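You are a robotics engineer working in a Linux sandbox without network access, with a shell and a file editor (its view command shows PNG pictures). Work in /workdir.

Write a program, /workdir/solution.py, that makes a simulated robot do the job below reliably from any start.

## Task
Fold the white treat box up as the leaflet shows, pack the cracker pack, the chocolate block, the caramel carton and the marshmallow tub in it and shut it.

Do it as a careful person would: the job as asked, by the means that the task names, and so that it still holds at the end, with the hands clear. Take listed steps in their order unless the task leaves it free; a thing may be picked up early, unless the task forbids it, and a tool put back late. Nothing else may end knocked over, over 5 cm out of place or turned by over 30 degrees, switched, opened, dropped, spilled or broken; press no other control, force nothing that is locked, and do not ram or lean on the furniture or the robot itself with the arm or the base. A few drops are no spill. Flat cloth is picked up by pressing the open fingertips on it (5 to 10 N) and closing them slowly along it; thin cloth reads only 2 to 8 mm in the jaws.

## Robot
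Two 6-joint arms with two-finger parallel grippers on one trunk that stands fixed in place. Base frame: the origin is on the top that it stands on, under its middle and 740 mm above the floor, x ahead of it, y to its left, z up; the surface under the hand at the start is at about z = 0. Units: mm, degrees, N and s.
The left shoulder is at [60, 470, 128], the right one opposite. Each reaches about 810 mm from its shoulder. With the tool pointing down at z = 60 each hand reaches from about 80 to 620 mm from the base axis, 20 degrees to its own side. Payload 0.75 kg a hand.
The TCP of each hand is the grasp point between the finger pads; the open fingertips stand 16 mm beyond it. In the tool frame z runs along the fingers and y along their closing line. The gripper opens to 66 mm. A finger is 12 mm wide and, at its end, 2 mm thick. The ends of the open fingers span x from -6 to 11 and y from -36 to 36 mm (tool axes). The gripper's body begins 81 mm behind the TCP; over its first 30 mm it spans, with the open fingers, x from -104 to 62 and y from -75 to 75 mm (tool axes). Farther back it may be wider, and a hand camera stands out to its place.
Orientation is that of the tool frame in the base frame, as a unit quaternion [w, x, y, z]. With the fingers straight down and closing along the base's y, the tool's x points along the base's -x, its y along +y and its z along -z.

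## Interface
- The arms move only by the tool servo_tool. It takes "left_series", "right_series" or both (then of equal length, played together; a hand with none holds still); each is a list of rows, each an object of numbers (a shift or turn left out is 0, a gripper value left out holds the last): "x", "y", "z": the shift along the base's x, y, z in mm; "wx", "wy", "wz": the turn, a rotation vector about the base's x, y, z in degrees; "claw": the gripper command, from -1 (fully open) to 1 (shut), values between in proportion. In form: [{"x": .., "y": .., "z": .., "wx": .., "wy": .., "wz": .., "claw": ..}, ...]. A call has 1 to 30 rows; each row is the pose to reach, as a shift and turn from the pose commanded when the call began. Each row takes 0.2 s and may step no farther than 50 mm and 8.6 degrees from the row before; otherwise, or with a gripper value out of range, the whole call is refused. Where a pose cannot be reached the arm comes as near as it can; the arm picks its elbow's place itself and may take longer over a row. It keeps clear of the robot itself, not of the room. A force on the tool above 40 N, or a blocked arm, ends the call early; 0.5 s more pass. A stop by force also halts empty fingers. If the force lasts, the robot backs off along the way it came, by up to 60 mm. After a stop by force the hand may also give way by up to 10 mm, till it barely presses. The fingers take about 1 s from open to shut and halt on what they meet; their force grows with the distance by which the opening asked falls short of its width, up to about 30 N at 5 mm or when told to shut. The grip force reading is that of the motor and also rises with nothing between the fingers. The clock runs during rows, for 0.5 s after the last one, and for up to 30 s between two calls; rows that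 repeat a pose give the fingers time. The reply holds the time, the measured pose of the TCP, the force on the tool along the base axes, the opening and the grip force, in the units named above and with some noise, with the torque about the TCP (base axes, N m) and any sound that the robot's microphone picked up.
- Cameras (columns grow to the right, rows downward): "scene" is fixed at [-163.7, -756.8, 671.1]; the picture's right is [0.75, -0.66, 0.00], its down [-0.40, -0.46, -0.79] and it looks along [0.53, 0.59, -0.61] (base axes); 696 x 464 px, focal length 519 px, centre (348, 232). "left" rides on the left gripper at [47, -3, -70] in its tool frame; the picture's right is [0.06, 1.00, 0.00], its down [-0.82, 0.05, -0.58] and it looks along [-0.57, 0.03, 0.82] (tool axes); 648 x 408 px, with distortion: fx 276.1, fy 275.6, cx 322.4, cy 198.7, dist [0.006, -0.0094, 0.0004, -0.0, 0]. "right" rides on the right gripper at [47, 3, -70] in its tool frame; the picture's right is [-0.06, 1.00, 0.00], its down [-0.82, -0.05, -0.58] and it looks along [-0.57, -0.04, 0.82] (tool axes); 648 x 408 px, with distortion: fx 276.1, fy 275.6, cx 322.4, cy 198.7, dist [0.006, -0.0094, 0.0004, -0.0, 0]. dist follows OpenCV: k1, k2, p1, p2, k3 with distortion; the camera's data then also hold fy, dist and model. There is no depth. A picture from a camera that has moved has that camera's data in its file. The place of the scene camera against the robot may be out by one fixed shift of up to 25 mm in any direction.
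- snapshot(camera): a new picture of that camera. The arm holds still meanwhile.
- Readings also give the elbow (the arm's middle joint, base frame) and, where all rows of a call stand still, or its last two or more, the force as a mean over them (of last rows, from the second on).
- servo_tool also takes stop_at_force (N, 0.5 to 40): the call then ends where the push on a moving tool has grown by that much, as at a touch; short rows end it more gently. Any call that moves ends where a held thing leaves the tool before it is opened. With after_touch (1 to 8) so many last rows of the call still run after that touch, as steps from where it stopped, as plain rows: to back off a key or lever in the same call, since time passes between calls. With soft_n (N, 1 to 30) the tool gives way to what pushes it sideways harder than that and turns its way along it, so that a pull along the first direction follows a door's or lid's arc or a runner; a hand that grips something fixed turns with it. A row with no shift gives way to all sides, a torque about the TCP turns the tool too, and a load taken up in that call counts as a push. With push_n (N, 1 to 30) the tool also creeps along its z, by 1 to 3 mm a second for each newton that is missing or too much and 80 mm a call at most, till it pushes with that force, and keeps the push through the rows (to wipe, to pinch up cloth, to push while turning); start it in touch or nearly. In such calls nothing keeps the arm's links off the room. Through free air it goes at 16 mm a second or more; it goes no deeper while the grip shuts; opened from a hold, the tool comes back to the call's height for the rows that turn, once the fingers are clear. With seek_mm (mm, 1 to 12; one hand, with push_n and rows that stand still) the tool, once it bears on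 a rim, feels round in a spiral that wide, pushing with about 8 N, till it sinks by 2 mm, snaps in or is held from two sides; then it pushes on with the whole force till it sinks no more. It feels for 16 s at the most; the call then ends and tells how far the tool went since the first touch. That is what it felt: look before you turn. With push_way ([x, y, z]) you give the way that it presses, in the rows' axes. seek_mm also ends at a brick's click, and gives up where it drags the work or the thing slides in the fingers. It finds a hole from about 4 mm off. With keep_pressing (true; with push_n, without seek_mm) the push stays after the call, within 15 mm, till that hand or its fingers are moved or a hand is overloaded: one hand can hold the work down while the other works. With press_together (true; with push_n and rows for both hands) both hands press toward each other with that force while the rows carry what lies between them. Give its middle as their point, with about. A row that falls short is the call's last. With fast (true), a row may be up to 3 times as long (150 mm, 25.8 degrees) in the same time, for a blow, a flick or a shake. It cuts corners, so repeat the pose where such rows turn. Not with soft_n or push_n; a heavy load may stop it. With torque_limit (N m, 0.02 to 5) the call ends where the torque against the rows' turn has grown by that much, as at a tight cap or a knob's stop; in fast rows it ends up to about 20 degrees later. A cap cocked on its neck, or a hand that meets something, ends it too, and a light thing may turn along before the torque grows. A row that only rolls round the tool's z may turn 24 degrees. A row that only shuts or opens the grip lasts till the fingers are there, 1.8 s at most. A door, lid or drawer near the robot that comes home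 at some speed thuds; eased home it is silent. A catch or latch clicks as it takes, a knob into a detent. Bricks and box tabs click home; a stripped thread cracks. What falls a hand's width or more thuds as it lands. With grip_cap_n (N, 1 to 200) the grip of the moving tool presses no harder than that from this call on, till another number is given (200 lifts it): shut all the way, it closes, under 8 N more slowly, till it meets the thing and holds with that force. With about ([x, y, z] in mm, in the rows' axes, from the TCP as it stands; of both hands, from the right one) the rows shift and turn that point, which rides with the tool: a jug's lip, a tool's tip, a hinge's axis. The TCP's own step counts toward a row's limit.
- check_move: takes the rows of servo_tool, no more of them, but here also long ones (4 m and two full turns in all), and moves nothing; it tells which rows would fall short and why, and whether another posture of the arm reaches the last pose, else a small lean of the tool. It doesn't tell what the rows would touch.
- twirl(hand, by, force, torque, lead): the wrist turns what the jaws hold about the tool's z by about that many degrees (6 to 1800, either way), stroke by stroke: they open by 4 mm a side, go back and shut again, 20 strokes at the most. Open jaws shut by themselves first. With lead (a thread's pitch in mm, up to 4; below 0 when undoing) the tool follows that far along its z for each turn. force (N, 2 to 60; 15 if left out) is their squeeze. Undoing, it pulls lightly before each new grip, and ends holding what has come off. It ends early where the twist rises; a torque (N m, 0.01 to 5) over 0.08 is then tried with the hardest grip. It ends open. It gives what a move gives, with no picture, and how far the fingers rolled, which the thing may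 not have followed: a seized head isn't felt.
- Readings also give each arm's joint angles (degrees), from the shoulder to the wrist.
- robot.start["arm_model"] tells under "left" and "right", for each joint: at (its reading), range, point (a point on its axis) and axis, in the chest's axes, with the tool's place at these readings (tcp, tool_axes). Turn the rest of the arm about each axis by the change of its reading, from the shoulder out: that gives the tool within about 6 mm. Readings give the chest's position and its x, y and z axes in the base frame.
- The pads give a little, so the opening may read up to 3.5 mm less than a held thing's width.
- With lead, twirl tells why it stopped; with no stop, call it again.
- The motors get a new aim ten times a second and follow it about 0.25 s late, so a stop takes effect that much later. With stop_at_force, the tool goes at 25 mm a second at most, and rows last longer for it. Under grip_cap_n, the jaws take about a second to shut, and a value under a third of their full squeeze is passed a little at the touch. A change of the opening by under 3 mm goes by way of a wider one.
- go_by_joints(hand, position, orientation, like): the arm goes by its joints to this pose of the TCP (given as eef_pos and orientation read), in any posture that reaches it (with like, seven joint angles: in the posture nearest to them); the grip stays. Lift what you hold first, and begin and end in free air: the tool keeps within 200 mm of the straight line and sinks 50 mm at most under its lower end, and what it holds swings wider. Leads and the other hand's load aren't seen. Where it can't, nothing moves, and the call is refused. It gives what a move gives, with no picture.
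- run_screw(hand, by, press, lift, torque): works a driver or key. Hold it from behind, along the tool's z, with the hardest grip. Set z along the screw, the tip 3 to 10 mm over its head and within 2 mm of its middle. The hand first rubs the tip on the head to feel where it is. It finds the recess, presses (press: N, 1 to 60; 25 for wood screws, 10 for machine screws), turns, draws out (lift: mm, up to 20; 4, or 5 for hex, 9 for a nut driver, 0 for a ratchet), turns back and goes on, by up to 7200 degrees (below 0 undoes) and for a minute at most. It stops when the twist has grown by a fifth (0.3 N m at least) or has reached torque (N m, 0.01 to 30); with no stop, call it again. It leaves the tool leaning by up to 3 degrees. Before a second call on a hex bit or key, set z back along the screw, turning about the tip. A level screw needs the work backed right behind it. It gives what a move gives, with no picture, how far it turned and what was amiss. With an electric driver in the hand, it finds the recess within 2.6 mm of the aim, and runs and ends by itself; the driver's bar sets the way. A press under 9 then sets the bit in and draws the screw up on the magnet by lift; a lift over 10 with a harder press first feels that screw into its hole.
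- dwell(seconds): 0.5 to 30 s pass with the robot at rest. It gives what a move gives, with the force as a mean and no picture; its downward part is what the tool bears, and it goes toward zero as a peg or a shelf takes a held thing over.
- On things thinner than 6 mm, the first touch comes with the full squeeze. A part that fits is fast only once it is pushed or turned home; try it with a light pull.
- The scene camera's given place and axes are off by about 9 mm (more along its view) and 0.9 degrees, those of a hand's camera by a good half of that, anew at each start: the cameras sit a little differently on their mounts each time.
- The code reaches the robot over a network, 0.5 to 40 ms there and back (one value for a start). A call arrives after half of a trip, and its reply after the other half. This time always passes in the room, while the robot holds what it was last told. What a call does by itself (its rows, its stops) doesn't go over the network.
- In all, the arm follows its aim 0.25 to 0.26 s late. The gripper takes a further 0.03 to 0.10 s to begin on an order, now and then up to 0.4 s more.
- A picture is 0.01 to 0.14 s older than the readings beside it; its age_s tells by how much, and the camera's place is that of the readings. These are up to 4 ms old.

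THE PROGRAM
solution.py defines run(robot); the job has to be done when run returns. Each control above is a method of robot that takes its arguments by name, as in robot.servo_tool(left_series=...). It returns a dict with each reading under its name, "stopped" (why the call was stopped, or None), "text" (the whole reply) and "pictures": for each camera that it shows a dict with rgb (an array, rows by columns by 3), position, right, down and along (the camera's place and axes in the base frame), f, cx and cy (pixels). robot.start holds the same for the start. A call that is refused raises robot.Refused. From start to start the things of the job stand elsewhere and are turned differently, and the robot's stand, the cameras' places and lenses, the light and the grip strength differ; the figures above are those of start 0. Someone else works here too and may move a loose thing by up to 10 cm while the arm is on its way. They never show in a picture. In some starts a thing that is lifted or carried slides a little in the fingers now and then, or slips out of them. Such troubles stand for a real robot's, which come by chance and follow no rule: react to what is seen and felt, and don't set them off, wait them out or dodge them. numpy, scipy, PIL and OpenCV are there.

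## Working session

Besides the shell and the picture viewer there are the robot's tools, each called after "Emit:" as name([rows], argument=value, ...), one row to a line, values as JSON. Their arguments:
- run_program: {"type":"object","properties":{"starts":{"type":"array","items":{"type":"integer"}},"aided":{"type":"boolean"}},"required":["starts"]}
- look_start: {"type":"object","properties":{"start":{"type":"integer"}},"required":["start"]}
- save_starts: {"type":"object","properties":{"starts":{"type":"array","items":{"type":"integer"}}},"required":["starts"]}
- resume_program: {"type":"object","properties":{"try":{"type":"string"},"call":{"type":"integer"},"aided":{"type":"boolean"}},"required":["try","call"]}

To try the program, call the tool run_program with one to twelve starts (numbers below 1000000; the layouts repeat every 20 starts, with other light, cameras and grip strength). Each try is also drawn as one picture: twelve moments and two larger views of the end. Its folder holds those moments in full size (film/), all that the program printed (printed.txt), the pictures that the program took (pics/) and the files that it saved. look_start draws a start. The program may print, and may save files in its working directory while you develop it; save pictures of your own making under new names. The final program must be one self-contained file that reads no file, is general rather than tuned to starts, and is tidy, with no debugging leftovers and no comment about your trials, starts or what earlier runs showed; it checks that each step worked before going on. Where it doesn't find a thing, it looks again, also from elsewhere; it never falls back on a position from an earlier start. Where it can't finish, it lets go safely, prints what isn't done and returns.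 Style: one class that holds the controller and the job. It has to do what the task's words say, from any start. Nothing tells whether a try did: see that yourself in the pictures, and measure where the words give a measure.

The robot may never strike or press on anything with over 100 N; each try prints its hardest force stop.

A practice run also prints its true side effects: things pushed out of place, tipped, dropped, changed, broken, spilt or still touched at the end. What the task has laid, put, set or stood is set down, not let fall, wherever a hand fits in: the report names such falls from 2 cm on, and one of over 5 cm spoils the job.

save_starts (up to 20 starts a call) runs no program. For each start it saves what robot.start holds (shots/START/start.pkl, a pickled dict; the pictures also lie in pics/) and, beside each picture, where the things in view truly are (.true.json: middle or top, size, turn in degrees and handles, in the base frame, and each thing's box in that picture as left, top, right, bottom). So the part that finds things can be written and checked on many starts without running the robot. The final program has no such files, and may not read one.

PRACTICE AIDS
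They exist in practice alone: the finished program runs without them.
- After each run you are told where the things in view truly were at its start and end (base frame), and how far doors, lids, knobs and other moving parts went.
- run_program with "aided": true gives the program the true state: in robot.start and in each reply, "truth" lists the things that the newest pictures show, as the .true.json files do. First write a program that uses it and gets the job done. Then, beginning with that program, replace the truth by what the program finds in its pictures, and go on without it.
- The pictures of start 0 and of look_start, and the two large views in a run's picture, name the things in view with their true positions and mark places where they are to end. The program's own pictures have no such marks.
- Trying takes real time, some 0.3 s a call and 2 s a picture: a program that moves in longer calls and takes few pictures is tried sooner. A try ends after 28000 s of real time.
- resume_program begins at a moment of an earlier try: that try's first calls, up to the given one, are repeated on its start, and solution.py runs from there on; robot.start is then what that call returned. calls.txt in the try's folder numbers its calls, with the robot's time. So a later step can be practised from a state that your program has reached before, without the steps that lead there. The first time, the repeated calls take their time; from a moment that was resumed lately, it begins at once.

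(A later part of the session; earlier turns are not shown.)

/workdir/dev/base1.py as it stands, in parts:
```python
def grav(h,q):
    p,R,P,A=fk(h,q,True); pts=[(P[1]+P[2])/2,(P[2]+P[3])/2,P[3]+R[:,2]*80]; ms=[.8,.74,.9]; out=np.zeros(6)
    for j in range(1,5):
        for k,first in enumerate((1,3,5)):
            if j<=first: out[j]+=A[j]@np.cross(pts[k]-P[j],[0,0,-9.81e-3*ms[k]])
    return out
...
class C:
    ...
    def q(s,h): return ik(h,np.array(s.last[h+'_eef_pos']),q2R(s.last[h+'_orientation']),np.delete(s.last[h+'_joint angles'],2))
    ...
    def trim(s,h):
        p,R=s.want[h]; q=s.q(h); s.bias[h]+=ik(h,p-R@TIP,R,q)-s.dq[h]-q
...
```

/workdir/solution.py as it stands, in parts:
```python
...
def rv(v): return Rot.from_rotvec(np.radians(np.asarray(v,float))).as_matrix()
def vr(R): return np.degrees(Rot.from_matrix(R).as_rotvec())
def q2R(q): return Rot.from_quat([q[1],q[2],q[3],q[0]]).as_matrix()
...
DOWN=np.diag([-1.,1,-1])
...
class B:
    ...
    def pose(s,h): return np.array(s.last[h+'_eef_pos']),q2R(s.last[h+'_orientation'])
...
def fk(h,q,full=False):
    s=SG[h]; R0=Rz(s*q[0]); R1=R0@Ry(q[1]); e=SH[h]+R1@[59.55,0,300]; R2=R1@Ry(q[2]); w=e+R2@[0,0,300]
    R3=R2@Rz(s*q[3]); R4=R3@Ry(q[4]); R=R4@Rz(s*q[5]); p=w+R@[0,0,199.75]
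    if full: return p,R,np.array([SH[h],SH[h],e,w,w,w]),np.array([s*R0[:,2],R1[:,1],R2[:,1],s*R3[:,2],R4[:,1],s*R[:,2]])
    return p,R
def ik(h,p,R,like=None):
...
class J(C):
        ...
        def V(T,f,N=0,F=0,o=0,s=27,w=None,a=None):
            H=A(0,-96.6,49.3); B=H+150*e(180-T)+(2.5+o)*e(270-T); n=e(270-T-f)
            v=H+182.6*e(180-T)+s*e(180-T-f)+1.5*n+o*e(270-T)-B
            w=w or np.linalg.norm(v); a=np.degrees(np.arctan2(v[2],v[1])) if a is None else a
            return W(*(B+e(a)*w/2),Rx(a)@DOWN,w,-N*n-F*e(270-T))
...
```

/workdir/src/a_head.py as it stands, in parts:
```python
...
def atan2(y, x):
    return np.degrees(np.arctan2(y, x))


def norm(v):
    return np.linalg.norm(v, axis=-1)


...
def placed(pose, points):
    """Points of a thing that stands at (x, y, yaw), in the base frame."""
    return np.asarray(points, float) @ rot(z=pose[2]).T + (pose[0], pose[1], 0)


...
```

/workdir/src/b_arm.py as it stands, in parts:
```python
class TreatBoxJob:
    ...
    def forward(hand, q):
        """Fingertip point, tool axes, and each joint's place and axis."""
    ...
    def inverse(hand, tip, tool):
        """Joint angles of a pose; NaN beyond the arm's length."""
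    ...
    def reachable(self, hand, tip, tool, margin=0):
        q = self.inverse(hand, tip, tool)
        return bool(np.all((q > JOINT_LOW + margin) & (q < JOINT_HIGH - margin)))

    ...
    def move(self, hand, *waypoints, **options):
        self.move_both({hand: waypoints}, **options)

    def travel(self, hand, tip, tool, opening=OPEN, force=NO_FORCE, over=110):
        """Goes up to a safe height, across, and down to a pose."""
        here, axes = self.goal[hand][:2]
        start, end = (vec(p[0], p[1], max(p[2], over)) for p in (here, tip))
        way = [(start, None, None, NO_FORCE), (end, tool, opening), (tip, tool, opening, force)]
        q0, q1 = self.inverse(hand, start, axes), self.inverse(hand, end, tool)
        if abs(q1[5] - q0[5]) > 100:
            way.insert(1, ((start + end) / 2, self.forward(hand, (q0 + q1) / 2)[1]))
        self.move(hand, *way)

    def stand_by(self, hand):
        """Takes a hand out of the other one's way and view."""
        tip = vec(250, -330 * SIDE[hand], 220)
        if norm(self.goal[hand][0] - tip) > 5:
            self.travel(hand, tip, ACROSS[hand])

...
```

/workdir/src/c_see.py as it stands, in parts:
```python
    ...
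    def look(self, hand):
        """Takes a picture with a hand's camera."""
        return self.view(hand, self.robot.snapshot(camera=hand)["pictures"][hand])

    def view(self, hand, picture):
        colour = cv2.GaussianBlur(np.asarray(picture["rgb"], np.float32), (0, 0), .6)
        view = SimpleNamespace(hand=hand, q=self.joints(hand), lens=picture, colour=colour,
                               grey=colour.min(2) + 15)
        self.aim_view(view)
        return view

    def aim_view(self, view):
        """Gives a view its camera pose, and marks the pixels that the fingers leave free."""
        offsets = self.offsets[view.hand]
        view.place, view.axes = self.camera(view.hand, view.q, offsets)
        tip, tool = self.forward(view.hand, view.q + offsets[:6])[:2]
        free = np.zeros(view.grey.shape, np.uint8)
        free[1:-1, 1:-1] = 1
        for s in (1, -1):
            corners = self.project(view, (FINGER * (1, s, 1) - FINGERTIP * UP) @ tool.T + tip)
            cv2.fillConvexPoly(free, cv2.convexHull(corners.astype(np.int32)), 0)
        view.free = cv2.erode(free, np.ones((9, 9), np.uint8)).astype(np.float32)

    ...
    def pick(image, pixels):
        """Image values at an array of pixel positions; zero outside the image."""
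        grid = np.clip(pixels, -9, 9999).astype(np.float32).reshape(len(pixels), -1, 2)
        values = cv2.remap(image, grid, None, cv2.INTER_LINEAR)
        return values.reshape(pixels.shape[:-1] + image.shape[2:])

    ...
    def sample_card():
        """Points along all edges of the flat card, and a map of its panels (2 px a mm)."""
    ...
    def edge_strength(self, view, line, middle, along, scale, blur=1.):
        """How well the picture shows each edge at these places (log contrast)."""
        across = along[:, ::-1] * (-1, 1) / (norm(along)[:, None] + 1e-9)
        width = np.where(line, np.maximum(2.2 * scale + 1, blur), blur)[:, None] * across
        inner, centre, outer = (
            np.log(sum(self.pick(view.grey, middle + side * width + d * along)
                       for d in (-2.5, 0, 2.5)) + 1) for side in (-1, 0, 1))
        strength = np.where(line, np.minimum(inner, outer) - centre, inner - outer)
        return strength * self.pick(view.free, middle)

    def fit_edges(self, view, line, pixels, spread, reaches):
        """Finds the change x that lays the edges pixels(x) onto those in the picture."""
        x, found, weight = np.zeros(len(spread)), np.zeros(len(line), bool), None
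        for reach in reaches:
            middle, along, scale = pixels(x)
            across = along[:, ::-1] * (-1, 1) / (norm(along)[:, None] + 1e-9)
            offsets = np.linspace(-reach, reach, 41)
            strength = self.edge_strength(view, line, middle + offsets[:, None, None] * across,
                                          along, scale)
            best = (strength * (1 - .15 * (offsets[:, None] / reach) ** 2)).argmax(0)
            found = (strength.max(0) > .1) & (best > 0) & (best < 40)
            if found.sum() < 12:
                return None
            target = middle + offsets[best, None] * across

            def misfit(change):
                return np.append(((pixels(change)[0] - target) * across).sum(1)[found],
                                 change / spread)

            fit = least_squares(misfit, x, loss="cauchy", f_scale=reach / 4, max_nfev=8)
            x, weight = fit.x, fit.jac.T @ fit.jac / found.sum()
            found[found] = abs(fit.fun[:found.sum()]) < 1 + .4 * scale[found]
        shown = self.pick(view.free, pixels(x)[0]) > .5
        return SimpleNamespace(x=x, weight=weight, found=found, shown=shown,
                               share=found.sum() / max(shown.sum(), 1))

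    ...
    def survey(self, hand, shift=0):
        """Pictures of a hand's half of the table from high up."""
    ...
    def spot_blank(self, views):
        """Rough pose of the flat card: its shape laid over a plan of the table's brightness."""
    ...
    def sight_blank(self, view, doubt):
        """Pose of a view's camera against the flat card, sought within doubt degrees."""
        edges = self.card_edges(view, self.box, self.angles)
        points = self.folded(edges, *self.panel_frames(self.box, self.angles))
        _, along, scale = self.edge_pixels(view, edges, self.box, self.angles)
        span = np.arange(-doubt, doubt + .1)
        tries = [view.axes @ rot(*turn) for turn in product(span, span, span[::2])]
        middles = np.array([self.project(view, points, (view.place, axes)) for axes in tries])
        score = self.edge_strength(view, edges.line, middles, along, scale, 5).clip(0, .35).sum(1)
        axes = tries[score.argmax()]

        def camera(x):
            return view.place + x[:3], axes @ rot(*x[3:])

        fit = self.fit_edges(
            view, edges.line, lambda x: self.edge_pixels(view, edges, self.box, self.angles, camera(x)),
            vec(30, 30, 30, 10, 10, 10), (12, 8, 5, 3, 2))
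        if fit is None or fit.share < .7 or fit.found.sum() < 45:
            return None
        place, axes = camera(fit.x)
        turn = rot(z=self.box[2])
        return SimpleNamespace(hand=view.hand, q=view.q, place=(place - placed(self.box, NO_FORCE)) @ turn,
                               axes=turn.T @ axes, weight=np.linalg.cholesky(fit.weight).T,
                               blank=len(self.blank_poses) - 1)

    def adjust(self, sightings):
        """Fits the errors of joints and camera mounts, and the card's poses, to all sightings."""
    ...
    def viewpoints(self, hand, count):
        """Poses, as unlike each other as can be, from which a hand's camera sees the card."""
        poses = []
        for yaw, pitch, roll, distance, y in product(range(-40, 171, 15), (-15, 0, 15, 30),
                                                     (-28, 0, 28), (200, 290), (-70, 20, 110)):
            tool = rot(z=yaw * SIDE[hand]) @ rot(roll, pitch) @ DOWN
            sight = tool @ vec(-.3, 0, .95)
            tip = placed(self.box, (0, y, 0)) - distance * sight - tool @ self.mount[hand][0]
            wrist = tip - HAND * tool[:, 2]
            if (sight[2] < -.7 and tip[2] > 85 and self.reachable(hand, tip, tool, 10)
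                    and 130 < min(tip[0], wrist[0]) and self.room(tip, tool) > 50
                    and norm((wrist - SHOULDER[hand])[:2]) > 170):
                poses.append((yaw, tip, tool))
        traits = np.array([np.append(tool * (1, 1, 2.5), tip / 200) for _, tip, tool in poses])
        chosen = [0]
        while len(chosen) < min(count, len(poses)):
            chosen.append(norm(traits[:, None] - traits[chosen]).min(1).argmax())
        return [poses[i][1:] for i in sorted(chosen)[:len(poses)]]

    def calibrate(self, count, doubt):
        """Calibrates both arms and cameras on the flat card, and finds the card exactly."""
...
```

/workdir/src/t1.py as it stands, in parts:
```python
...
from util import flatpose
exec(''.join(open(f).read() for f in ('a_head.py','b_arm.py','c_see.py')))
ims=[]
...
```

View /workdir/tmp/a.png

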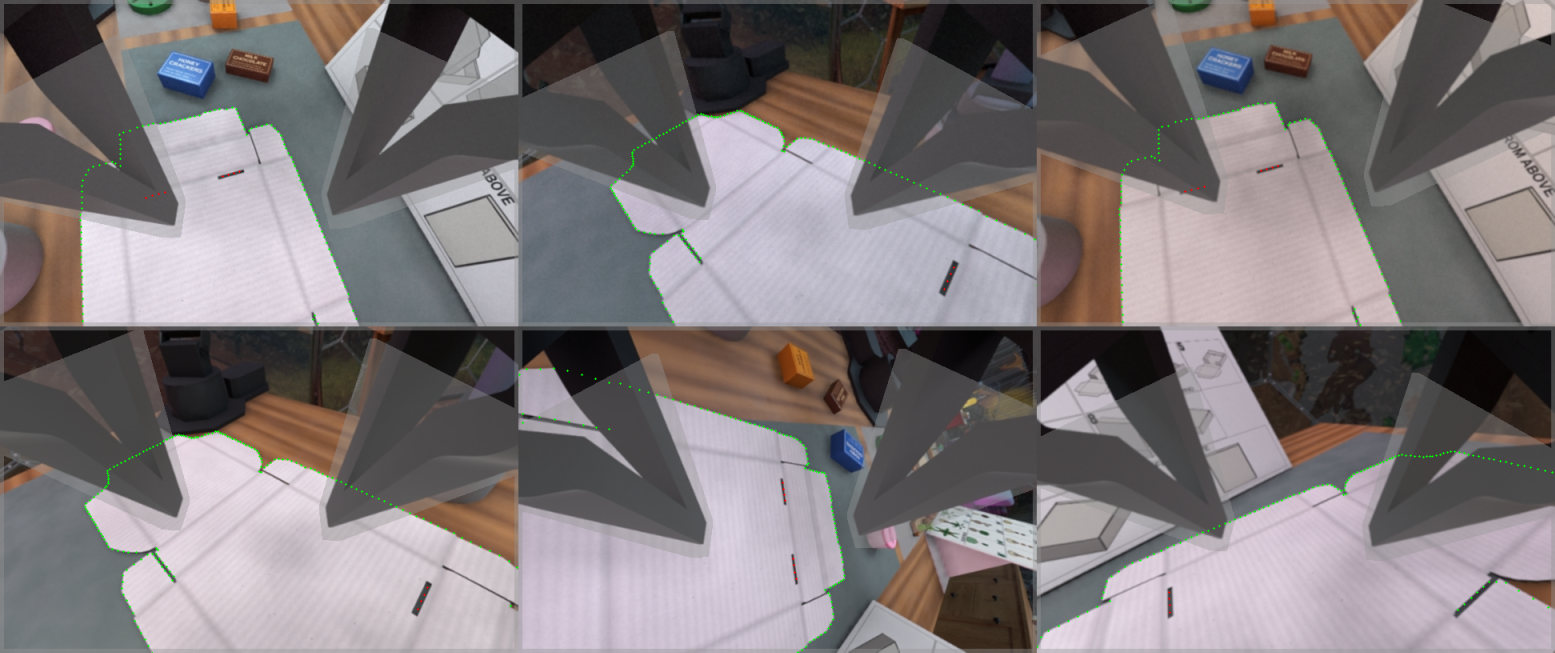

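```bash
cd /workdir/src; df -h /workdir | tail -1; cat ../shots/10/pics/000_left.json; echo; python3 - <<'E'
s=open('c_see.py').read()
s=s.replace("""            cv2.fillConvexPoly(free, cv2""","""            corners[3:] += 2 * (corners[3:] - corners[[0, 2]])
            cv2.fillConvexPoly(free, cv2""")
s=s.replace('''        """How well the picture shows each edge at these places (log contrast)."""''','''        """Contrast of each edge at these places, in grey levels and as a share of the light."""''')
s=s.replace("""            np.log(sum(self.pick(view.grey, middle + side * width + d * along)
                       for d in (-2.5, 0, 2.5)) + 1) for side in (-1, 0, 1))
        strength = np.where(line, np.minimum(inner, outer) - centre, inner - outer)
        return strength * self.pick(view.free, middle)
""","""            sum(self.pick(view.grey, middle + side * width + d * along) for d in (-2.5, 0, 2.5))
            for side in (-1, 0, 1))
        contrast = np.where(line, np.minimum(inner, outer) - centre, inner - outer)
        contrast *= self.pick(view.free, middle) * (outer > 0)
        return contrast, 2 * contrast / (inner + outer + 1)
""")
s=s.replace("""            strength = self.edge_strength(view, line, middle + offsets[:, None, None] * across,
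                                          along, scale)
            best = (strength *""","""            contrast, strength = self.edge_strength(
                view, line, middle + offsets[:, None, None] * across, along, scale)
            best = (contrast *""")
s=s.replace("scale, 5).clip(0, .35)","scale, 5)[1].clip(0, .35)")
s=s.replace("sorted(chosen)[:len(poses)]","sorted(chosen)")
open('c_see.py','w').write(s)
E
cat > dbg.py <<'E'

# ======================================================================= dev harness
import pickle,time,traceback
np.set_printoptions(precision=1,suppress=True,linewidth=200)
TN={'far side':'left side','near side':'right side','far front ear':'left front ear','near front ear':'right front ear','front wall':'front wall','wall top':'wall top','inner wall':'inner wall','far back ear':'left back ear','near back ear':'right back ear','back wall':'back wall','lid':'lid','far wing':'left lid wing','near wing':'right lid wing','flap':'lid flap'}
SN=dict(zip(TN,'LS RS LFE RFE FW WT IW LBE RBE BW LID LW RW FL'.split()))
def truebox(truth):
    th={t['name']:t for t in truth}; b0=th.get('white treat box')
    if not b0: return None
    a=[(0,0)]; b=[b0['centre'][:2]]
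    for k,v in {'left side':(91.5,0),'right side':(-91.5,0),'front wall':(0,96.5),'back wall':(0,-96.6)}.items():
        if 'white treat box '+k in th: a.append(v); b.append(th['white treat box '+k]['pivot'][:2])
    a=np.array(a,float);b=np.array(b); U=a-a.mean(0);V=b-b.mean(0); y=b0['yaw']+180
    yaw=atan2((U[:,0]*V[:,1]-U[:,1]*V[:,0]).sum()+3000*sin(y),(U*V).sum()+3000*cos(y))
    return np.r_[b.mean(0)-rot(z=yaw)[:2,:2]@a.mean(0),yaw]
class Spy:
    def __init__(s,robot):
        s.r=robot; s.start=robot.start; s.Refused=robot.Refused; s.n=0; s.log=[]; s.job=None; s.th={}; s.box=None; s.told={}; s.out=open('out.txt','w'); s.verbose=0
        s.keep('start',robot.start)
    def say(s,*a): print(s.n,*a,file=s.out,flush=True)
    def ang(s,n): return s.th.get('white treat box '+TN[n],{'now':0})['now']
    def tell(s):
        new={SN[n]:s.ang(n) for n in TN if abs(s.ang(n)-s.told.get(SN[n],0))>2}; s.told.update(new)
        return ' '.join('%s=%.0f'%kv for kv in new.items())
    def keep(s,tag,r):
        d={k:v for k,v in r.items() if k!='text'}; d['tag']=tag; d['n']=s.n
        d['pictures']={c:{k:v for k,v in p.items() if k!='rgb'} for c,p in r.get('pictures',{}).items()}
        for t in r.get('truth',[]): s.th[t['name']]=t
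        b=truebox(r.get('truth',[]))
        if b is not None: s.box=b
        d['tbox']=s.box; d['tang']={n:s.ang(n) for n in TN}; s.log.append(d); return r
    def before(s):
        j=s.job; s.log[-1]['state']=pickle.dumps(({k:v for k,v in vars(j).items() if k not in('robot','reading','rim','card_map','sightings')},s.n,s.th,s.box)); s.n+=1
    def servo_tool(s,**k):
        s.before(); r=s.keep('move',s.r.servo_tool(**k))
        if r['stopped'] or r.get('heard'): s.say('!',(r['stopped'] or '')[:88].replace('the force on the tool passed its limit','').replace('(the readi',''),r.get('heard') or '',s.tell())
        return r
    def snapshot(s,**k): s.before(); return s.keep('snap',s.r.snapshot(**k))
    def dwell(s,**k): s.before(); return s.keep('dwell',s.r.dwell(**k))
class Dev(TreatBoxJob):
    def __init__(s,robot,state=None):
        spy=Spy(robot); spy.job=s
        if state:
            d,spy.n,spy.th,spy.box=pickle.loads(bytes.fromhex(state)); spy.log[0]['n']=spy.n; vars(s).update(d); s.robot=spy; s.reading=robot.start; s.rim,s.card_map=s.sample_card(); s.sightings=[]
        else: super().__init__(spy)
    def say(s,*a): s.robot.say(*a)
    def move_both(s,ways,**k):
        try: super().move_both(ways,**k)
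        finally:
            if s.robot.verbose:
                b=s.robot.box if s.robot.box is not None else s.box; R=rot(z=b[2]); r=s.reading
                s.say(' '.join(''.join(' %s %s off %s F%.0f w%.1f g%.0f'%(h[0].upper(),(s.pose(h)[0]-placed(s.box,NO_FORCE))@R,(s.pose(h)[0]-s.goal[h][0])@R,norm(np.array(r[h+'_force'])),r[h+'_grip_width'],r[h+'_finger_force']) for h in ways).split()),'|',s.robot.tell())
    def calibrate_on(s,views,doubt):
        b=s.box; n=len(s.sightings); r=super().calibrate_on(views,doubt)
        s.say('cal',r,[sum(x.hand==h for x in s.sightings[n:]) for h in HANDS],len(views),'rough',b,'box',s.box,'true',s.robot.box,'res %.2f'%np.median(s.adjust(s.sightings))); return r
def run(robot):
    j=Dev(robot,globals().get('STATE'))
    try: experiment(j)
    except Exception: j.say(traceback.format_exc()[-700:])
    finally: j.robot.before(); pickle.dump(j.robot.log,open('log.pkl','wb'))
E
cat > mk.sh <<'E'
#!/bin/bash
cd /workdir/src; cat [a-h]_*.py dbg.py "$@" > ../solution.py
E
chmod +x mk.sh
cat > x1.py <<'E'
def experiment(j):
    for h in HANDS: j.stand_by(h); j.trim(h)
    j.box=j.spot_blank(j.survey(RIGHT)); j.calibrate(9,8); j.survey(LEFT)
    for x,y,yaw in ((330,60,-90),(180,20,-90),(330,180,-50),(170,330,-110)):
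        j.travel(LEFT,vec(x,y,200),rot(z=yaw)@rot(y=10)@DOWN); j.look(LEFT)
E
cat > dry.py <<'E'
# kinematic dry run: dry.py layout [try call]
import sys,pickle,json,glob,numpy as np,os
sys.path.insert(0,'/workdir'); sys.path.insert(0,'/workdir/dev'); os.chdir('/workdir/tmp')
import solution as S, base0 as K, geo
from scipy.spatial import cKDTree
class R:
    Refused=KeyError
    def __init__(s,st):
        s.start=pickle.load(open(f'/workdir/shots/{st}/start.pkl','rb')); s.start['truth']=sum([json.load(open(f))['things'] for f in glob.glob(f'/workdir/shots/{st}/pics/*.true.json')],[]); s.n=0; pics=s.start['pictures']; s.st=st
        if len(sys.argv)>2: s.start=[l for l in pickle.load(open(glob.glob(f'/workdir/runs/{sys.argv[2]}*/log.pkl')[0],'rb')) if l['n']<=int(sys.argv[3]) and 'left_eef_pos' in l][-1]; s.n=int(sys.argv[3])
        s.p={h:(np.array(s.start[h+'_eef_pos']),K.q2R(s.start[h+'_orientation'])) for h in K.SH}; s.q={h:np.delete(s.start[h+'_joint angles'],2) for h in K.SH}; s.cur=dict(s.start); s.cur['pictures']=pics
        s.p={h:K.fk(h,q+K.SAG*K.grav(h,q)) for h,q in s.q.items()}
    def servo_tool(s,**k):
        s.n+=1; p0=dict(s.p); N=max(len(k.get(h+'_series',[])) for h in K.SH); m=dict(gap=99,z=99,xmax=0,pole=99,dq=0,q4=99)
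        for i in range(N):
            for h in K.SH:
                if h+'_series' not in k: continue
                r=k[h+'_series'][i]; n=(p0[h][0]+[r[c] for c in 'xyz'],K.rv([r['w'+c] for c in 'xyz'])@p0[h][1])
                assert np.linalg.norm(n[0]-s.p[h][0])<50 and np.linalg.norm(K.vr(n[1]@s.p[h][1].T))<8.6,(s.n,i)
                s.p[h]=n; q=K.ik(h,*n,s.q[h]); m['dq']=max(m['dq'],abs(q-s.q[h]).max()); m['q4']=min(m['q4'],abs(q[4])); s.q[h]=q; n=K.fk(h,q-K.SAG*K.grav(h,q))
                s.cur[h+'_eef_pos']=n[0]; s.cur[h+'_orientation']=K.Rot.from_matrix(n[1]).as_quat()[[3,0,1,2]]; s.cur[h+'_grip_width']=min(66,(1-r['claw'])*33+9)
            B={h:(geo.BODY+[0,0,16])@s.p[h][1].T+s.p[h][0] for h in K.SH}; a=np.vstack(list(B.values()))
            m['gap']=min(m['gap'],cKDTree(B['left']).query(B['right'],distance_upper_bound=99)[0].min()); m['z']=min(m['z'],a[:,2].min()); m['xmax']=max(m['xmax'],((a[:,0]-.7*a[:,2])*(a[:,1]<150)).max()); m['pole']=min(m['pole'],np.hypot(a[:,0]+.3*a[:,2],a[:,1]).min()-30)
        bad={k:round(v) for k,v in m.items() if (v>dict(xmax=425,dq=22)[k] if k in('xmax','dq') else v<15)}
        if bad: print(s.st,s.n,bad)
        return dict(s.cur)
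    def snapshot(s,camera): s.n+=1; return dict(s.cur)
    def dwell(s,seconds): s.n+=1; return dict(s.cur)
exec(open('/workdir/dev/base1.py').read().split('TIP=')[0],vars(K))
S.Dev.spot_blank=lambda s,v:s.robot.box
S.Dev.calibrate_on=lambda s,v,d:True
if os.path.exists('/workdir/src/dryfix.py'): exec(open('/workdir/src/dryfix.py').read())
for st in (range(20) if sys.argv[1]=='all' else [int(sys.argv[1])]):
    S.run(R(st)); o=open('out.txt').read()
    if 'Error' in o or 'reach' in o: print(st,o[-400:])
print('dry done')
E
./mk.sh x1.py; time python3 dry.py all
```

```text
/dev/vda        252G  2.4G   79G   3% /
{"position": [297.9, 466.0, 381.9], "right": [-0.0603, 0.9982, 0.0037], "down": [0.8238, 0.0477, 0.5649], "along": [0.5637, 0.0372, -0.8252], "f": 276.1, "cx": 322.4, "cy": 198.7, "fy": 275.6, "dist": [0.006, -0.0094, 0.0004, -0.0, 0], "model": "radial", "age_s": 0.042}
1 20 {'dq': 26}
1 26 {'dq': 23}
1 28 {'dq': 23}
1 30 {'dq': 22}
8 47 {'dq': 28}
9 24 {'dq': 23}
12 26 {'dq': 24}
13 ~~~~^^^^^^^^^^
  File "/workdir/solution.py", line 259, in move_both
    poses = {hand: self.commands(hand, paths[hand], settle) for hand in ways}
                   ~~~~~~~~~~~~~^^^^^^^^^^^^^^^^^^^^^^^^^^^
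  File "/workdir/solution.py", line 239, in commands
    raise InterruptedError(f"the {hand} hand cannot reach {tip.round()}")
InterruptedError: the left hand cannot reach [ 262. -117.  139.]


19 47 {'dq': 23}
dry done
real	0m36.172s
user	0m35.064s
sys	0m1.056s
```

```bash
cd /workdir/src; python3 - <<'E'
s=open('b_arm.py').read()
a=s.index("        way = [(start, None, None, NO_FORCE)"); b=s.index("    def stand_by")
s=s[:a]+'''        q0, q1 = self.inverse(hand, start, axes), self.inverse(hand, end, tool)
        way = [(start, None, None, NO_FORCE)]
        for f in np.linspace(0, 1, int(np.nan_to_num(abs(q1 - q0).max()) / 25) + 2)[1:-1]:
            on_arc, turned = self.forward(hand, q0 + f * (q1 - q0))[:2]
            on_line = start + f * (end - start)
            way.append((on_line if self.reachable(hand, on_line, turned, 5) else on_arc, turned))
        self.move(hand, *way, (end, tool, opening), (tip, tool, opening, force))

'''+s[b:]
open('b_arm.py','w').write(s)
E
./mk.sh x1.py; python3 dry.py all
```

```text
dry done
```

Emit:
run_program(starts=[100,101,102,103,104,105,106,107,108,109,113,114], aided=true)

```text
start 100: the program ran to its end; ended at 141 s after 66 calls; force stops 0; side effects: none; picture: runs/048_start100/film.png
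truly, at the start (base frame, mm): white treat box middle [325.0, -200.0, 2.0], turned -178.0 degrees; cracker pack middle [333.0, 206.0, 15.0], turned -112.0 degrees; white treat box inside top [325.0, -202.0, 3.0], turned -178.0 degrees; chocolate block middle [180.0, 76.0, 10.0], turned -125.0 degrees; caramel carton middle [356.0, 88.0, 15.0], turned 95.0 degrees; marshmallow tub middle [500.0, 114.0, 18.0], turned -9.0 degrees; coconut collar middle [350.0, 340.0, 15.0], turned -90.0 degrees; white treat box inner wall middle [319.0, -25.0, 2.0], turned to 0.0 degrees (shut 90.0, open 0.0); palm crown middle [230.0, 340.0, 13.0], turned -90.0 degrees; white treat box front wall middle [321.0, -79.0, 2.0], turned to -0.0 degrees (shut 90.0, open 0.0); white treat box right side middle [209.0, -204.0, 2.0], turned to 0.0 degrees (shut 90.0, open 0.0); white treat box wall top middle [320.0, -52.0, 2.0], turned to -0.0 degrees (shut 90.0, open 0.0); white treat box left side middle [440.0, -196.0, 2.0], turned to 0.0 degrees (shut 90.0, open 0.0); white treat box right front ear middle [205.0, -81.0, 2.0], turned to -0.0 degrees (shut 90.0, open 0.0); white treat box back wall middle [328.0, -321.0, 2.0], turned to -0.0 degrees (shut 90.0, open 0.0); small coconut middle [460.0, 429.0, 21.0], turned -90.0 degrees
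truly, at the end (base frame, mm): white treat box middle [325.0, -200.0, 2.0], turned -178.0 degrees; cracker pack middle [333.0, 206.0, 15.0], turned -112.0 degrees; white treat box inside top [325.0, -202.0, 3.0], turned -178.0 degrees; chocolate block middle [180.0, 76.0, 10.0], turned -125.0 degrees; caramel carton middle [356.0, 88.0, 15.0], turned 95.0 degrees; marshmallow tub middle [500.0, 114.0, 18.0], turned -9.0 degrees; palm crown middle [230.0, 340.0, 13.0], turned -90.0 degrees; white treat box right back ear middle [213.0, -324.0, 2.0], turned to 0.0 degrees (shut 90.0, open 0.0); small trunk ring middle [210.0, 445.0, 8.0], turned -90.0 degrees; white treat box back wall middle [328.0, -321.0, 2.0], turned to -0.0 degrees (shut 90.0, open 0.0); white treat box right lid wing middle [226.0, -443.0, 2.0], turned to 0.0 degrees (shut 90.0, open 0.0); medium trunk ring middle [290.0, 445.0, 8.0], turned -90.0 degrees; white treat box lid middle [332.0, -436.0, 2.0], turned to 0.0 degrees (shut 90.0, open 0.0); white treat box right side middle [209.0, -204.0, 2.0], turned to 0.0 degrees (shut 90.0, open 0.0); coconut collar middle [350.0, 340.0, 15.0], turned -90.0 degrees; small trunk ring middle [210.0, 530.0, 8.0], turned -90.0 degrees
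truly, parts that move: white treat box inner wall turns from 90 (shut) to 0 (open) degrees: 0 at the start, 0 to 0 on the way, 0 at the end; white treat box front wall turns from 90 (shut) to 0 (open) degrees: -0 at the start, -0 to -0 on the way, -0 at the end; white treat box right side turns from 90 (shut) to 0 (open) degrees: 0 at the start, 0 to 0 on the way, 0 at the end; white treat box wall top turns from 90 (shut) to 0 (open) degrees: -0 at the start, -0 to -0 on the way, -0 at the end; white treat box left side turns from 90 (shut) to 0 (open) degrees: 0 at the start, 0 to 0 on the way, 0 at the end; white treat box right front ear turns from 90 (shut) to 0 (open) degrees: -0 at the start, -0 to -0 on the way, -0 at the end; white treat box back wall turns from 90 (shut) to 0 (open) degrees: -0 at the start, -0 to -0 on the way, -0 at the end; white treat box right back ear turns from 90 (shut) to 0 (open) degrees: 0 at the start, 0 to 0 on the way, 0 at the end

start 101: the program ran to its end; ended at 140 s after 66 calls; force stops 0; side effects: none; picture: runs/048_start101/film.png
truly, at the start (base frame, mm): white treat box middle [153.0, -191.0, 2.0], turned 170.0 degrees; cracker pack middle [220.0, 80.0, 15.0], turned -123.0 degrees; white treat box inside top [153.0, -192.0, 3.0], turned 170.0 degrees; chocolate block middle [247.0, 212.0, 10.0], turned 99.0 degrees; caramel carton middle [362.0, 268.0, 15.0], turned -88.0 degrees; marshmallow tub middle [360.0, -4.0, 18.0], turned -44.0 degrees; white treat box left front ear middle [288.0, -90.0, 2.0], turned to -0.0 degrees (shut 90.0, open 0.0); box leaflet middle [532.0, -169.0, 133.0], turned -89.0 degrees; white treat box left side middle [267.0, -211.0, 2.0], turned to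 0.0 degrees (shut 90.0, open 0.0); white treat box front wall middle [174.0, -72.0, 2.0], turned to -0.0 degrees (shut 90.0, open 0.0); white treat box wall top middle [179.0, -45.0, 2.0], turned to -0.0 degrees (shut 90.0, open 0.0); white treat box inner wall middle [184.0, -18.0, 2.0], turned to 0.0 degrees (shut 90.0, open 0.0); white treat box left back ear middle [246.0, -329.0, 2.0], turned to 0.0 degrees (shut 90.0, open 0.0); coconut collar middle [300.0, 390.0, 15.0], turned -90.0 degrees; white treat box right front ear middle [61.0, -50.0, 2.0], turned to -0.0 degrees (shut 90.0, open 0.0); white treat box back wall middle [132.0, -309.0, 2.0], turned to -0.0 degrees (shut 90.0, open 0.0)
truly, at the end (base frame, mm): white treat box middle [153.0, -191.0, 2.0], turned 170.0 degrees; cracker pack middle [220.0, 80.0, 15.0], turned -123.0 degrees; white treat box inside top [153.0, -192.0, 3.0], turned 170.0 degrees; chocolate block middle [247.0, 212.0, 10.0], turned 99.0 degrees; caramel carton middle [362.0, 268.0, 15.0], turned -88.0 degrees; marshmallow tub middle [360.0, -4.0, 18.0], turned -44.0 degrees; palm crown middle [180.0, 390.0, 13.0], turned -90.0 degrees; white treat box left back ear middle [246.0, -329.0, 2.0], turned to 0.0 degrees (shut 90.0, open 0.0); coconut collar middle [300.0, 390.0, 15.0], turned -90.0 degrees; white treat box left lid wing middle [215.0, -445.0, 2.0], turned to 0.0 degrees (shut 90.0, open 0.0); white treat box back wall middle [132.0, -309.0, 2.0], turned to -0.0 degrees (shut 90.0, open 0.0); white treat box left side middle [267.0, -211.0, 2.0], turned to 0.0 degrees (shut 90.0, open 0.0); small trunk ring middle [160.0, 495.0, 8.0], turned -90.0 degrees; medium trunk ring middle [240.0, 495.0, 8.0], turned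 -90.0 degrees; white treat box lid middle [112.0, -423.0, 2.0], turned to 0.0 degrees (shut 90.0, open 0.0); large trunk ring middle [325.0, 495.0, 8.0], turned -90.0 degrees
truly, parts that move: white treat box left front ear turns from 90 (shut) to 0 (open) degrees: -0 at the start, -0 to -0 on the way, -0 at the end; white treat box left side turns from 90 (shut) to 0 (open) degrees: 0 at the start, 0 to 0 on the way, 0 at the end; white treat box front wall turns from 90 (shut) to 0 (open) degrees: -0 at the start, -0 to -0 on the way, -0 at the end; white treat box wall top turns from 90 (shut) to 0 (open) degrees: -0 at the start, -0 to -0 on the way, -0 at the end; white treat box inner wall turns from 90 (shut) to 0 (open) degrees: 0 at the start, 0 to 0 on the way, 0 at the end; white treat box left back ear turns from 90 (shut) to 0 (open) degrees: 0 at the start, 0 to 0 on the way, 0 at the end; white treat box right front ear turns from 90 (shut) to 0 (open) degrees: -0 at the start, -0 to -0 on the way, -0 at the end; white treat box back wall turns from 90 (shut) to 0 (open) degrees: -0 at the start, -0 to -0 on the way, -0 at the end

start 102: the program ran to its end; ended at 135 s after 66 calls; force stops 0; side effects: none; picture: runs/048_start102/film.png
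truly, at the start (base frame, mm): white treat box middle [235.0, -217.0, 2.0], turned -157.0 degrees; cracker pack middle [438.0, 182.0, 15.0], turned 121.0 degrees; white treat box inside top [236.0, -219.0, 3.0], turned -157.0 degrees; chocolate block middle [175.0, 133.0, 10.0], turned -17.0 degrees; caramel carton middle [342.0, 43.0, 15.0], turned 113.0 degrees; marshmallow tub middle [471.0, 73.0, 18.0], turned 74.0 degrees; white treat box left side middle [341.0, -171.0, 2.0], turned to 0.0 degrees (shut 90.0, open 0.0); white treat box left back ear middle [389.0, -282.0, 2.0], turned to 0.0 degrees (shut 90.0, open 0.0); white treat box back wall middle [283.0, -328.0, 2.0], turned to -0.0 degrees (shut 90.0, open 0.0); box leaflet middle [587.0, -285.0, 133.0], turned -92.0 degrees; white treat box left front ear middle [292.0, -59.0, 2.0], turned to -0.0 degrees (shut 90.0, open 0.0); white treat box left lid wing middle [427.0, -395.0, 2.0], turned to 0.0 degrees (shut 90.0, open 0.0); white treat box front wall middle [187.0, -107.0, 2.0], turned to -0.0 degrees (shut 90.0, open 0.0); white treat box lid middle [329.0, -434.0, 2.0], turned to 0.0 degrees (shut 90.0, open 0.0); coconut collar middle [350.0, 340.0, 15.0], turned -90.0 degrees; white treat box wall top middle [176.0, -81.0, 2.0], turned to -0.0 degrees (shut 90.0, open 0.0)
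truly, at the end (base frame, mm): white treat box middle [235.0, -217.0, 2.0], turned -157.0 degrees; cracker pack middle [438.0, 182.0, 15.0], turned 121.0 degrees; white treat box inside top [236.0, -219.0, 3.0], turned -157.0 degrees; chocolate block middle [175.0, 133.0, 10.0], turned -17.0 degrees; caramel carton middle [342.0, 43.0, 15.0], turned 113.0 degrees; marshmallow tub middle [471.0, 73.0, 18.0], turned 74.0 degrees; palm crown middle [230.0, 340.0, 13.0], turned -90.0 degrees; white treat box back wall middle [283.0, -328.0, 2.0], turned to -0.0 degrees (shut 90.0, open 0.0); small trunk ring middle [210.0, 445.0, 8.0], turned -90.0 degrees; white treat box right back ear middle [177.0, -374.0, 2.0], turned to 0.0 degrees (shut 90.0, open 0.0); medium trunk ring middle [290.0, 445.0, 8.0], turned -90.0 degrees; white treat box lid middle [329.0, -434.0, 2.0], turned to 0.0 degrees (shut 90.0, open 0.0); white treat box right side middle [129.0, -263.0, 2.0], turned to 0.0 degrees (shut 90.0, open 0.0); coconut collar middle [350.0, 340.0, 15.0], turned -90.0 degrees; white treat box left back ear middle [389.0, -282.0, 2.0], turned to 0.0 degrees (shut 90.0, open 0.0); white treat box right lid wing middle [233.0, -479.0, 2.0], turned to 0.0 degrees (shut 90.0, open 0.0)
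truly, parts that move: white treat box left side turns from 90 (shut) to 0 (open) degrees: 0 at the start, 0 to 0 on the way, 0 at the end; white treat box left back ear turns from 90 (shut) to 0 (open) degrees: 0 at the start, 0 to 0 on the way, 0 at the end; white treat box back wall turns from 90 (shut) to 0 (open) degrees: -0 at the start, -0 to -0 on the way, -0 at the end; white treat box left front ear turns from 90 (shut) to 0 (open) degrees: -0 at the start, -0 to -0 on the way, -0 at the end; white treat box left lid wing turns from 90 (shut) to 0 (open) degrees: 0 at the start, 0 to 0 on the way, 0 at the end; white treat box front wall turns from 90 (shut) to 0 (open) degrees: -0 at the start, -0 to -0 on the way, -0 at the end; white treat box lid turns from 90 (shut) to 0 (open) degrees: 0 at the start, 0 to 0 on the way, 0 at the end; white treat box wall top turns from 90 (shut) to 0 (open) degrees: -0 at the start, -0 to -0 on the way, -0 at the end

start 103: the program ran to its end; ended at 135 s after 66 calls; force stops 0; side effects: none; picture: runs/048_start103/film.png
truly, at the start (base frame, mm): white treat box middle [247.0, -321.0, 2.0], turned 168.0 degrees; cracker pack middle [125.0, -3.0, 15.0], turned 34.0 degrees; white treat box inside top [246.0, -323.0, 3.0], turned 168.0 degrees; chocolate block middle [401.0, 74.0, 10.0], turned -84.0 degrees; caramel carton middle [72.0, 103.0, 15.0], turned 107.0 degrees; marshmallow tub middle [228.0, 22.0, 18.0], turned -22.0 degrees; white treat box inner wall middle [282.0, -150.0, 2.0], turned to 0.0 degrees (shut 90.0, open 0.0); white treat box left back ear middle [336.0, -462.0, 2.0], turned to 0.0 degrees (shut 90.0, open 0.0); white treat box left side middle [360.0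, -345.0, 2.0], turned to 0.0 degrees (shut 90.0, open 0.0); white treat box wall top middle [276.0, -176.0, 2.0], turned to -0.0 degrees (shut 90.0, open 0.0); box leaflet middle [530.0, -341.0, 133.0], turned -93.0 degrees; white treat box back wall middle [222.0, -440.0, 2.0], turned to -0.0 degrees (shut 90.0, open 0.0); white treat box front wall middle [271.0, -203.0, 2.0], turned to -0.0 degrees (shut 90.0, open 0.0); white treat box right front ear middle [158.0, -178.0, 2.0], turned to -0.0 degrees (shut 90.0, open 0.0); white treat box left lid wing middle [302.0, -577.0, 2.0], turned to 0.0 degrees (shut 90.0, open 0.0); white treat box left front ear middle [384.0, -225.0, 2.0], turned to -0.0 degrees (shut 90.0, open 0.0)
truly, at the end (base frame, mm): white treat box middle [247.0, -321.0, 2.0], turned 168.0 degrees; cracker pack middle [125.0, -3.0, 15.0], turned 34.0 degrees; white treat box inside top [246.0, -323.0, 3.0], turned 168.0 degrees; chocolate block middle [401.0, 74.0, 10.0], turned -84.0 degrees; caramel carton middle [72.0, 103.0, 15.0], turned 107.0 degrees; marshmallow tub middle [228.0, 22.0, 18.0], turned -22.0 degrees; palm crown middle [180.0, 290.0, 13.0], turned -90.0 degrees; small trunk ring middle [160.0, 395.0, 8.0], turned -90.0 degrees; medium trunk ring middle [240.0, 395.0, 8.0], turned -90.0 degrees; coconut collar middle [300.0, 290.0, 15.0], turned -90.0 degrees; small trunk ring middle [160.0, 480.0, 8.0], turned -90.0 degrees; white treat box left side middle [360.0, -345.0, 2.0], turned to 0.0 degrees (shut 90.0, open 0.0); white treat box back wall middle [222.0, -440.0, 2.0], turned to -0.0 degrees (shut 90.0, open 0.0); white treat box right side middle [133.0, -298.0, 2.0], turned to 0.0 degrees (shut 90.0, open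 0.0); white treat box front wall middle [271.0, -203.0, 2.0], turned to -0.0 degrees (shut 90.0, open 0.0); medium trunk ring middle [240.0, 480.0, 8.0], turned -90.0 degrees
truly, parts that move: white treat box inner wall turns from 90 (shut) to 0 (open) degrees: 0 at the start, 0 to 0 on the way, 0 at the end; white treat box left back ear turns from 90 (shut) to 0 (open) degrees: 0 at the start, 0 to 0 on the way, 0 at the end; white treat box left side turns from 90 (shut) to 0 (open) degrees: 0 at the start, 0 to 0 on the way, 0 at the end; white treat box wall top turns from 90 (shut) to 0 (open) degrees: -0 at the start, -0 to -0 on the way, -0 at the end; white treat box back wall turns from 90 (shut) to 0 (open) degrees: -0 at the start, -0 to -0 on the way, -0 at the end; white treat box front wall turns from 90 (shut) to 0 (open) degrees: -0 at the start, -0 to -0 on the way, -0 at the end; white treat box right front ear turns from 90 (shut) to 0 (open) degrees: -0 at the start, -0 to -0 on the way, -0 at the end; white treat box left lid wing turns from 90 (shut) to 0 (open) degrees: 0 at the start, 0 to 0 on the way, 0 at the end

start 104: the program ran to its end; ended at 133 s after 66 calls; force stops 0; side effects: none; picture: runs/048_start104/film.png
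truly, at the start (base frame, mm): white treat box middle [192.0, -269.0, 2.0], turned 177.0 degrees; cracker pack middle [263.0, 56.0, 15.0], turned -35.0 degrees; white treat box inside top [192.0, -271.0, 3.0], turned 177.0 degrees; chocolate block middle [392.0, -145.0, 10.0], turned -94.0 degrees; caramel carton middle [376.0, 75.0, 15.0], turned -71.0 degrees; marshmallow tub middle [463.0, 136.0, 18.0], turned 96.0 degrees; white treat box left side middle [307.0, -275.0, 2.0], turned to 0.0 degrees (shut 90.0, open 0.0); white treat box left back ear middle [301.0, -395.0, 2.0], turned to 0.0 degrees (shut 90.0, open 0.0); white treat box inner wall middle [201.0, -95.0, 2.0], turned to 0.0 degrees (shut 90.0, open 0.0); white treat box left front ear middle [314.0, -153.0, 2.0], turned to -0.0 degrees (shut 90.0, open 0.0); white treat box wall top middle [200.0, -121.0, 2.0], turned to -0.0 degrees (shut 90.0, open 0.0); coconut collar middle [350.0, 290.0, 15.0], turned -90.0 degrees; white treat box back wall middle [186.0, -390.0, 2.0], turned to -0.0 degrees (shut 90.0, open 0.0); white treat box front wall middle [198.0, -149.0, 2.0], turned to -0.0 degrees (shut 90.0, open 0.0); box leaflet middle [595.0, -262.0, 133.0], turned -92.0 degrees; palm crown middle [230.0, 290.0, 13.0], turned -90.0 degrees
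truly, at the end (base frame, mm): white treat box middle [192.0, -269.0, 2.0], turned 177.0 degrees; cracker pack middle [263.0, 56.0, 15.0], turned -35.0 degrees; white treat box inside top [192.0, -271.0, 3.0], turned 177.0 degrees; chocolate block middle [392.0, -145.0, 10.0], turned -94.0 degrees; caramel carton middle [376.0, 75.0, 15.0], turned -71.0 degrees; marshmallow tub middle [463.0, 136.0, 18.0], turned 96.0 degrees; palm crown middle [230.0, 290.0, 13.0], turned -90.0 degrees; small trunk ring middle [210.0, 395.0, 8.0], turned -90.0 degrees; white treat box left side middle [307.0, -275.0, 2.0], turned to 0.0 degrees (shut 90.0, open 0.0); medium trunk ring middle [290.0, 395.0, 8.0], turned -90.0 degrees; white treat box left back ear middle [301.0, -395.0, 2.0], turned to 0.0 degrees (shut 90.0, open 0.0); white treat box back wall middle [186.0, -390.0, 2.0], turned to -0.0 degrees (shut 90.0, open 0.0); small trunk ring middle [210.0, 480.0, 8.0], turned -90.0 degrees; coconut collar middle [350.0, 290.0, 15.0], turned -90.0 degrees; medium trunk ring middle [290.0, 480.0, 8.0], turned -90.0 degrees; white treat box right side middle [76.0, -263.0, 2.0], turned to 0.0 degrees (shut 90.0, open 0.0)
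truly, parts that move: white treat box left side turns from 90 (shut) to 0 (open) degrees: 0 at the start, 0 to 0 on the way, 0 at the end; white treat box left back ear turns from 90 (shut) to 0 (open) degrees: 0 at the start, 0 to 0 on the way, 0 at the end; white treat box inner wall turns from 90 (shut) to 0 (open) degrees: 0 at the start, 0 to 0 on the way, 0 at the end; white treat box left front ear turns from 90 (shut) to 0 (open) degrees: -0 at the start, -0 to -0 on the way, -0 at the end; white treat box wall top turns from 90 (shut) to 0 (open) degrees: -0 at the start, -0 to -0 on the way, -0 at the end; white treat box back wall turns from 90 (shut) to 0 (open) degrees: -0 at the start, -0 to -0 on the way, -0 at the end; white treat box front wall turns from 90 (shut) to 0 (open) degrees: -0 at the start, -0 to -0 on the way, -0 at the end; white treat box right side turns from 90 (shut) to 0 (open) degrees: 0 at the start, 0 to 0 on the way, 0 at the end

start 105: the program ran to its end; ended at 136 s after 66 calls; force stops 0; side effects: none; picture: runs/048_start105/film.png
truly, at the start (base frame, mm): white treat box middle [258.0, -138.0, 2.0], turned -156.0 degrees; cracker pack middle [290.0, 191.0, 15.0], turned -57.0 degrees; white treat box inside top [259.0, -139.0, 3.0], turned -156.0 degrees; chocolate block middle [301.0, 284.0, 10.0], turned 168.0 degrees; caramel carton middle [428.0, 179.0, 15.0], turned -39.0 degrees; marshmallow tub middle [59.0, 137.0, 18.0], turned -31.0 degrees; white treat box left side middle [364.0, -91.0, 2.0], turned to 0.0 degrees (shut 90.0, open 0.0); white treat box left front ear middle [314.0, 21.0, 2.0], turned to -0.0 degrees (shut 90.0, open 0.0); white treat box front wall middle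 [209.0, -27.0, 2.0], turned to -0.0 degrees (shut 90.0, open 0.0); white treat box wall top middle [198.0, -2.0, 2.0], turned to -0.0 degrees (shut 90.0, open 0.0); coconut collar middle [350.0, 440.0, 15.0], turned -90.0 degrees; white treat box inner wall middle [187.0, 22.0, 2.0], turned to 0.0 degrees (shut 90.0, open 0.0); white treat box left back ear middle [413.0, -201.0, 2.0], turned to 0.0 degrees (shut 90.0, open 0.0); top shoot middle [460.0, 477.0, 29.0], turned -90.0 degrees; box leaflet middle [592.0, -92.0, 133.0], turned -90.0 degrees; white treat box back wall middle [307.0, -248.0, 2.0], turned to -0.0 degrees (shut 90.0, open 0.0)
truly, at the end (base frame, mm): white treat box middle [258.0, -138.0, 2.0], turned -156.0 degrees; cracker pack middle [290.0, 191.0, 15.0], turned -57.0 degrees; white treat box inside top [259.0, -139.0, 3.0], turned -156.0 degrees; chocolate block middle [301.0, 284.0, 10.0], turned 168.0 degrees; caramel carton middle [428.0, 179.0, 15.0], turned -39.0 degrees; marshmallow tub middle [59.0, 137.0, 18.0], turned -31.0 degrees; white treat box right back ear middle [202.0, -294.0, 2.0], turned to 0.0 degrees (shut 90.0, open 0.0); white treat box right lid wing middle [259.0, -399.0, 2.0], turned to 0.0 degrees (shut 90.0, open 0.0); palm crown middle [230.0, 440.0, 13.0], turned -90.0 degrees; white treat box back wall middle [307.0, -248.0, 2.0], turned to -0.0 degrees (shut 90.0, open 0.0); white treat box lid middle [354.0, -354.0, 2.0], turned to 0.0 degrees (shut 90.0, open 0.0); white treat box right side middle [153.0, -184.0, 2.0], turned to 0.0 degrees (shut 90.0, open 0.0); coconut collar middle [350.0, 440.0, 15.0], turned -90.0 degrees; white treat box lid flap middle [399.0, -455.0, 2.0], turned to 0.0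 degrees (shut 90.0, open 0.0); white treat box left lid wing middle [452.0, -314.0, 2.0], turned to 0.0 degrees (shut 90.0, open 0.0); white treat box left back ear middle [413.0, -201.0, 2.0], turned to 0.0 degrees (shut 90.0, open 0.0)
truly, parts that move: white treat box left side turns from 90 (shut) to 0 (open) degrees: 0 at the start, 0 to 0 on the way, 0 at the end; white treat box left front ear turns from 90 (shut) to 0 (open) degrees: -0 at the start, -0 to -0 on the way, -0 at the end; white treat box front wall turns from 90 (shut) to 0 (open) degrees: -0 at the start, -0 to -0 on the way, -0 at the end; white treat box wall top turns from 90 (shut) to 0 (open) degrees: -0 at the start, -0 to -0 on the way, -0 at the end; white treat box inner wall turns from 90 (shut) to 0 (open) degrees: 0 at the start, 0 to 0 on the way, 0 at the end; white treat box left back ear turns from 90 (shut) to 0 (open) degrees: 0 at the start, 0 to 0 on the way, 0 at the end; white treat box back wall turns from 90 (shut) to 0 (open) degrees: -0 at the start, -0 to -0 on the way, -0 at the end; white treat box right back ear turns from 90 (shut) to 0 (open) degrees: 0 at the start, 0 to 0 on the way, 0 at the end

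start 106: the program ran to its end; ended at 141 s after 66 calls; force stops 0; side effects: none; picture: runs/048_start106/film.png
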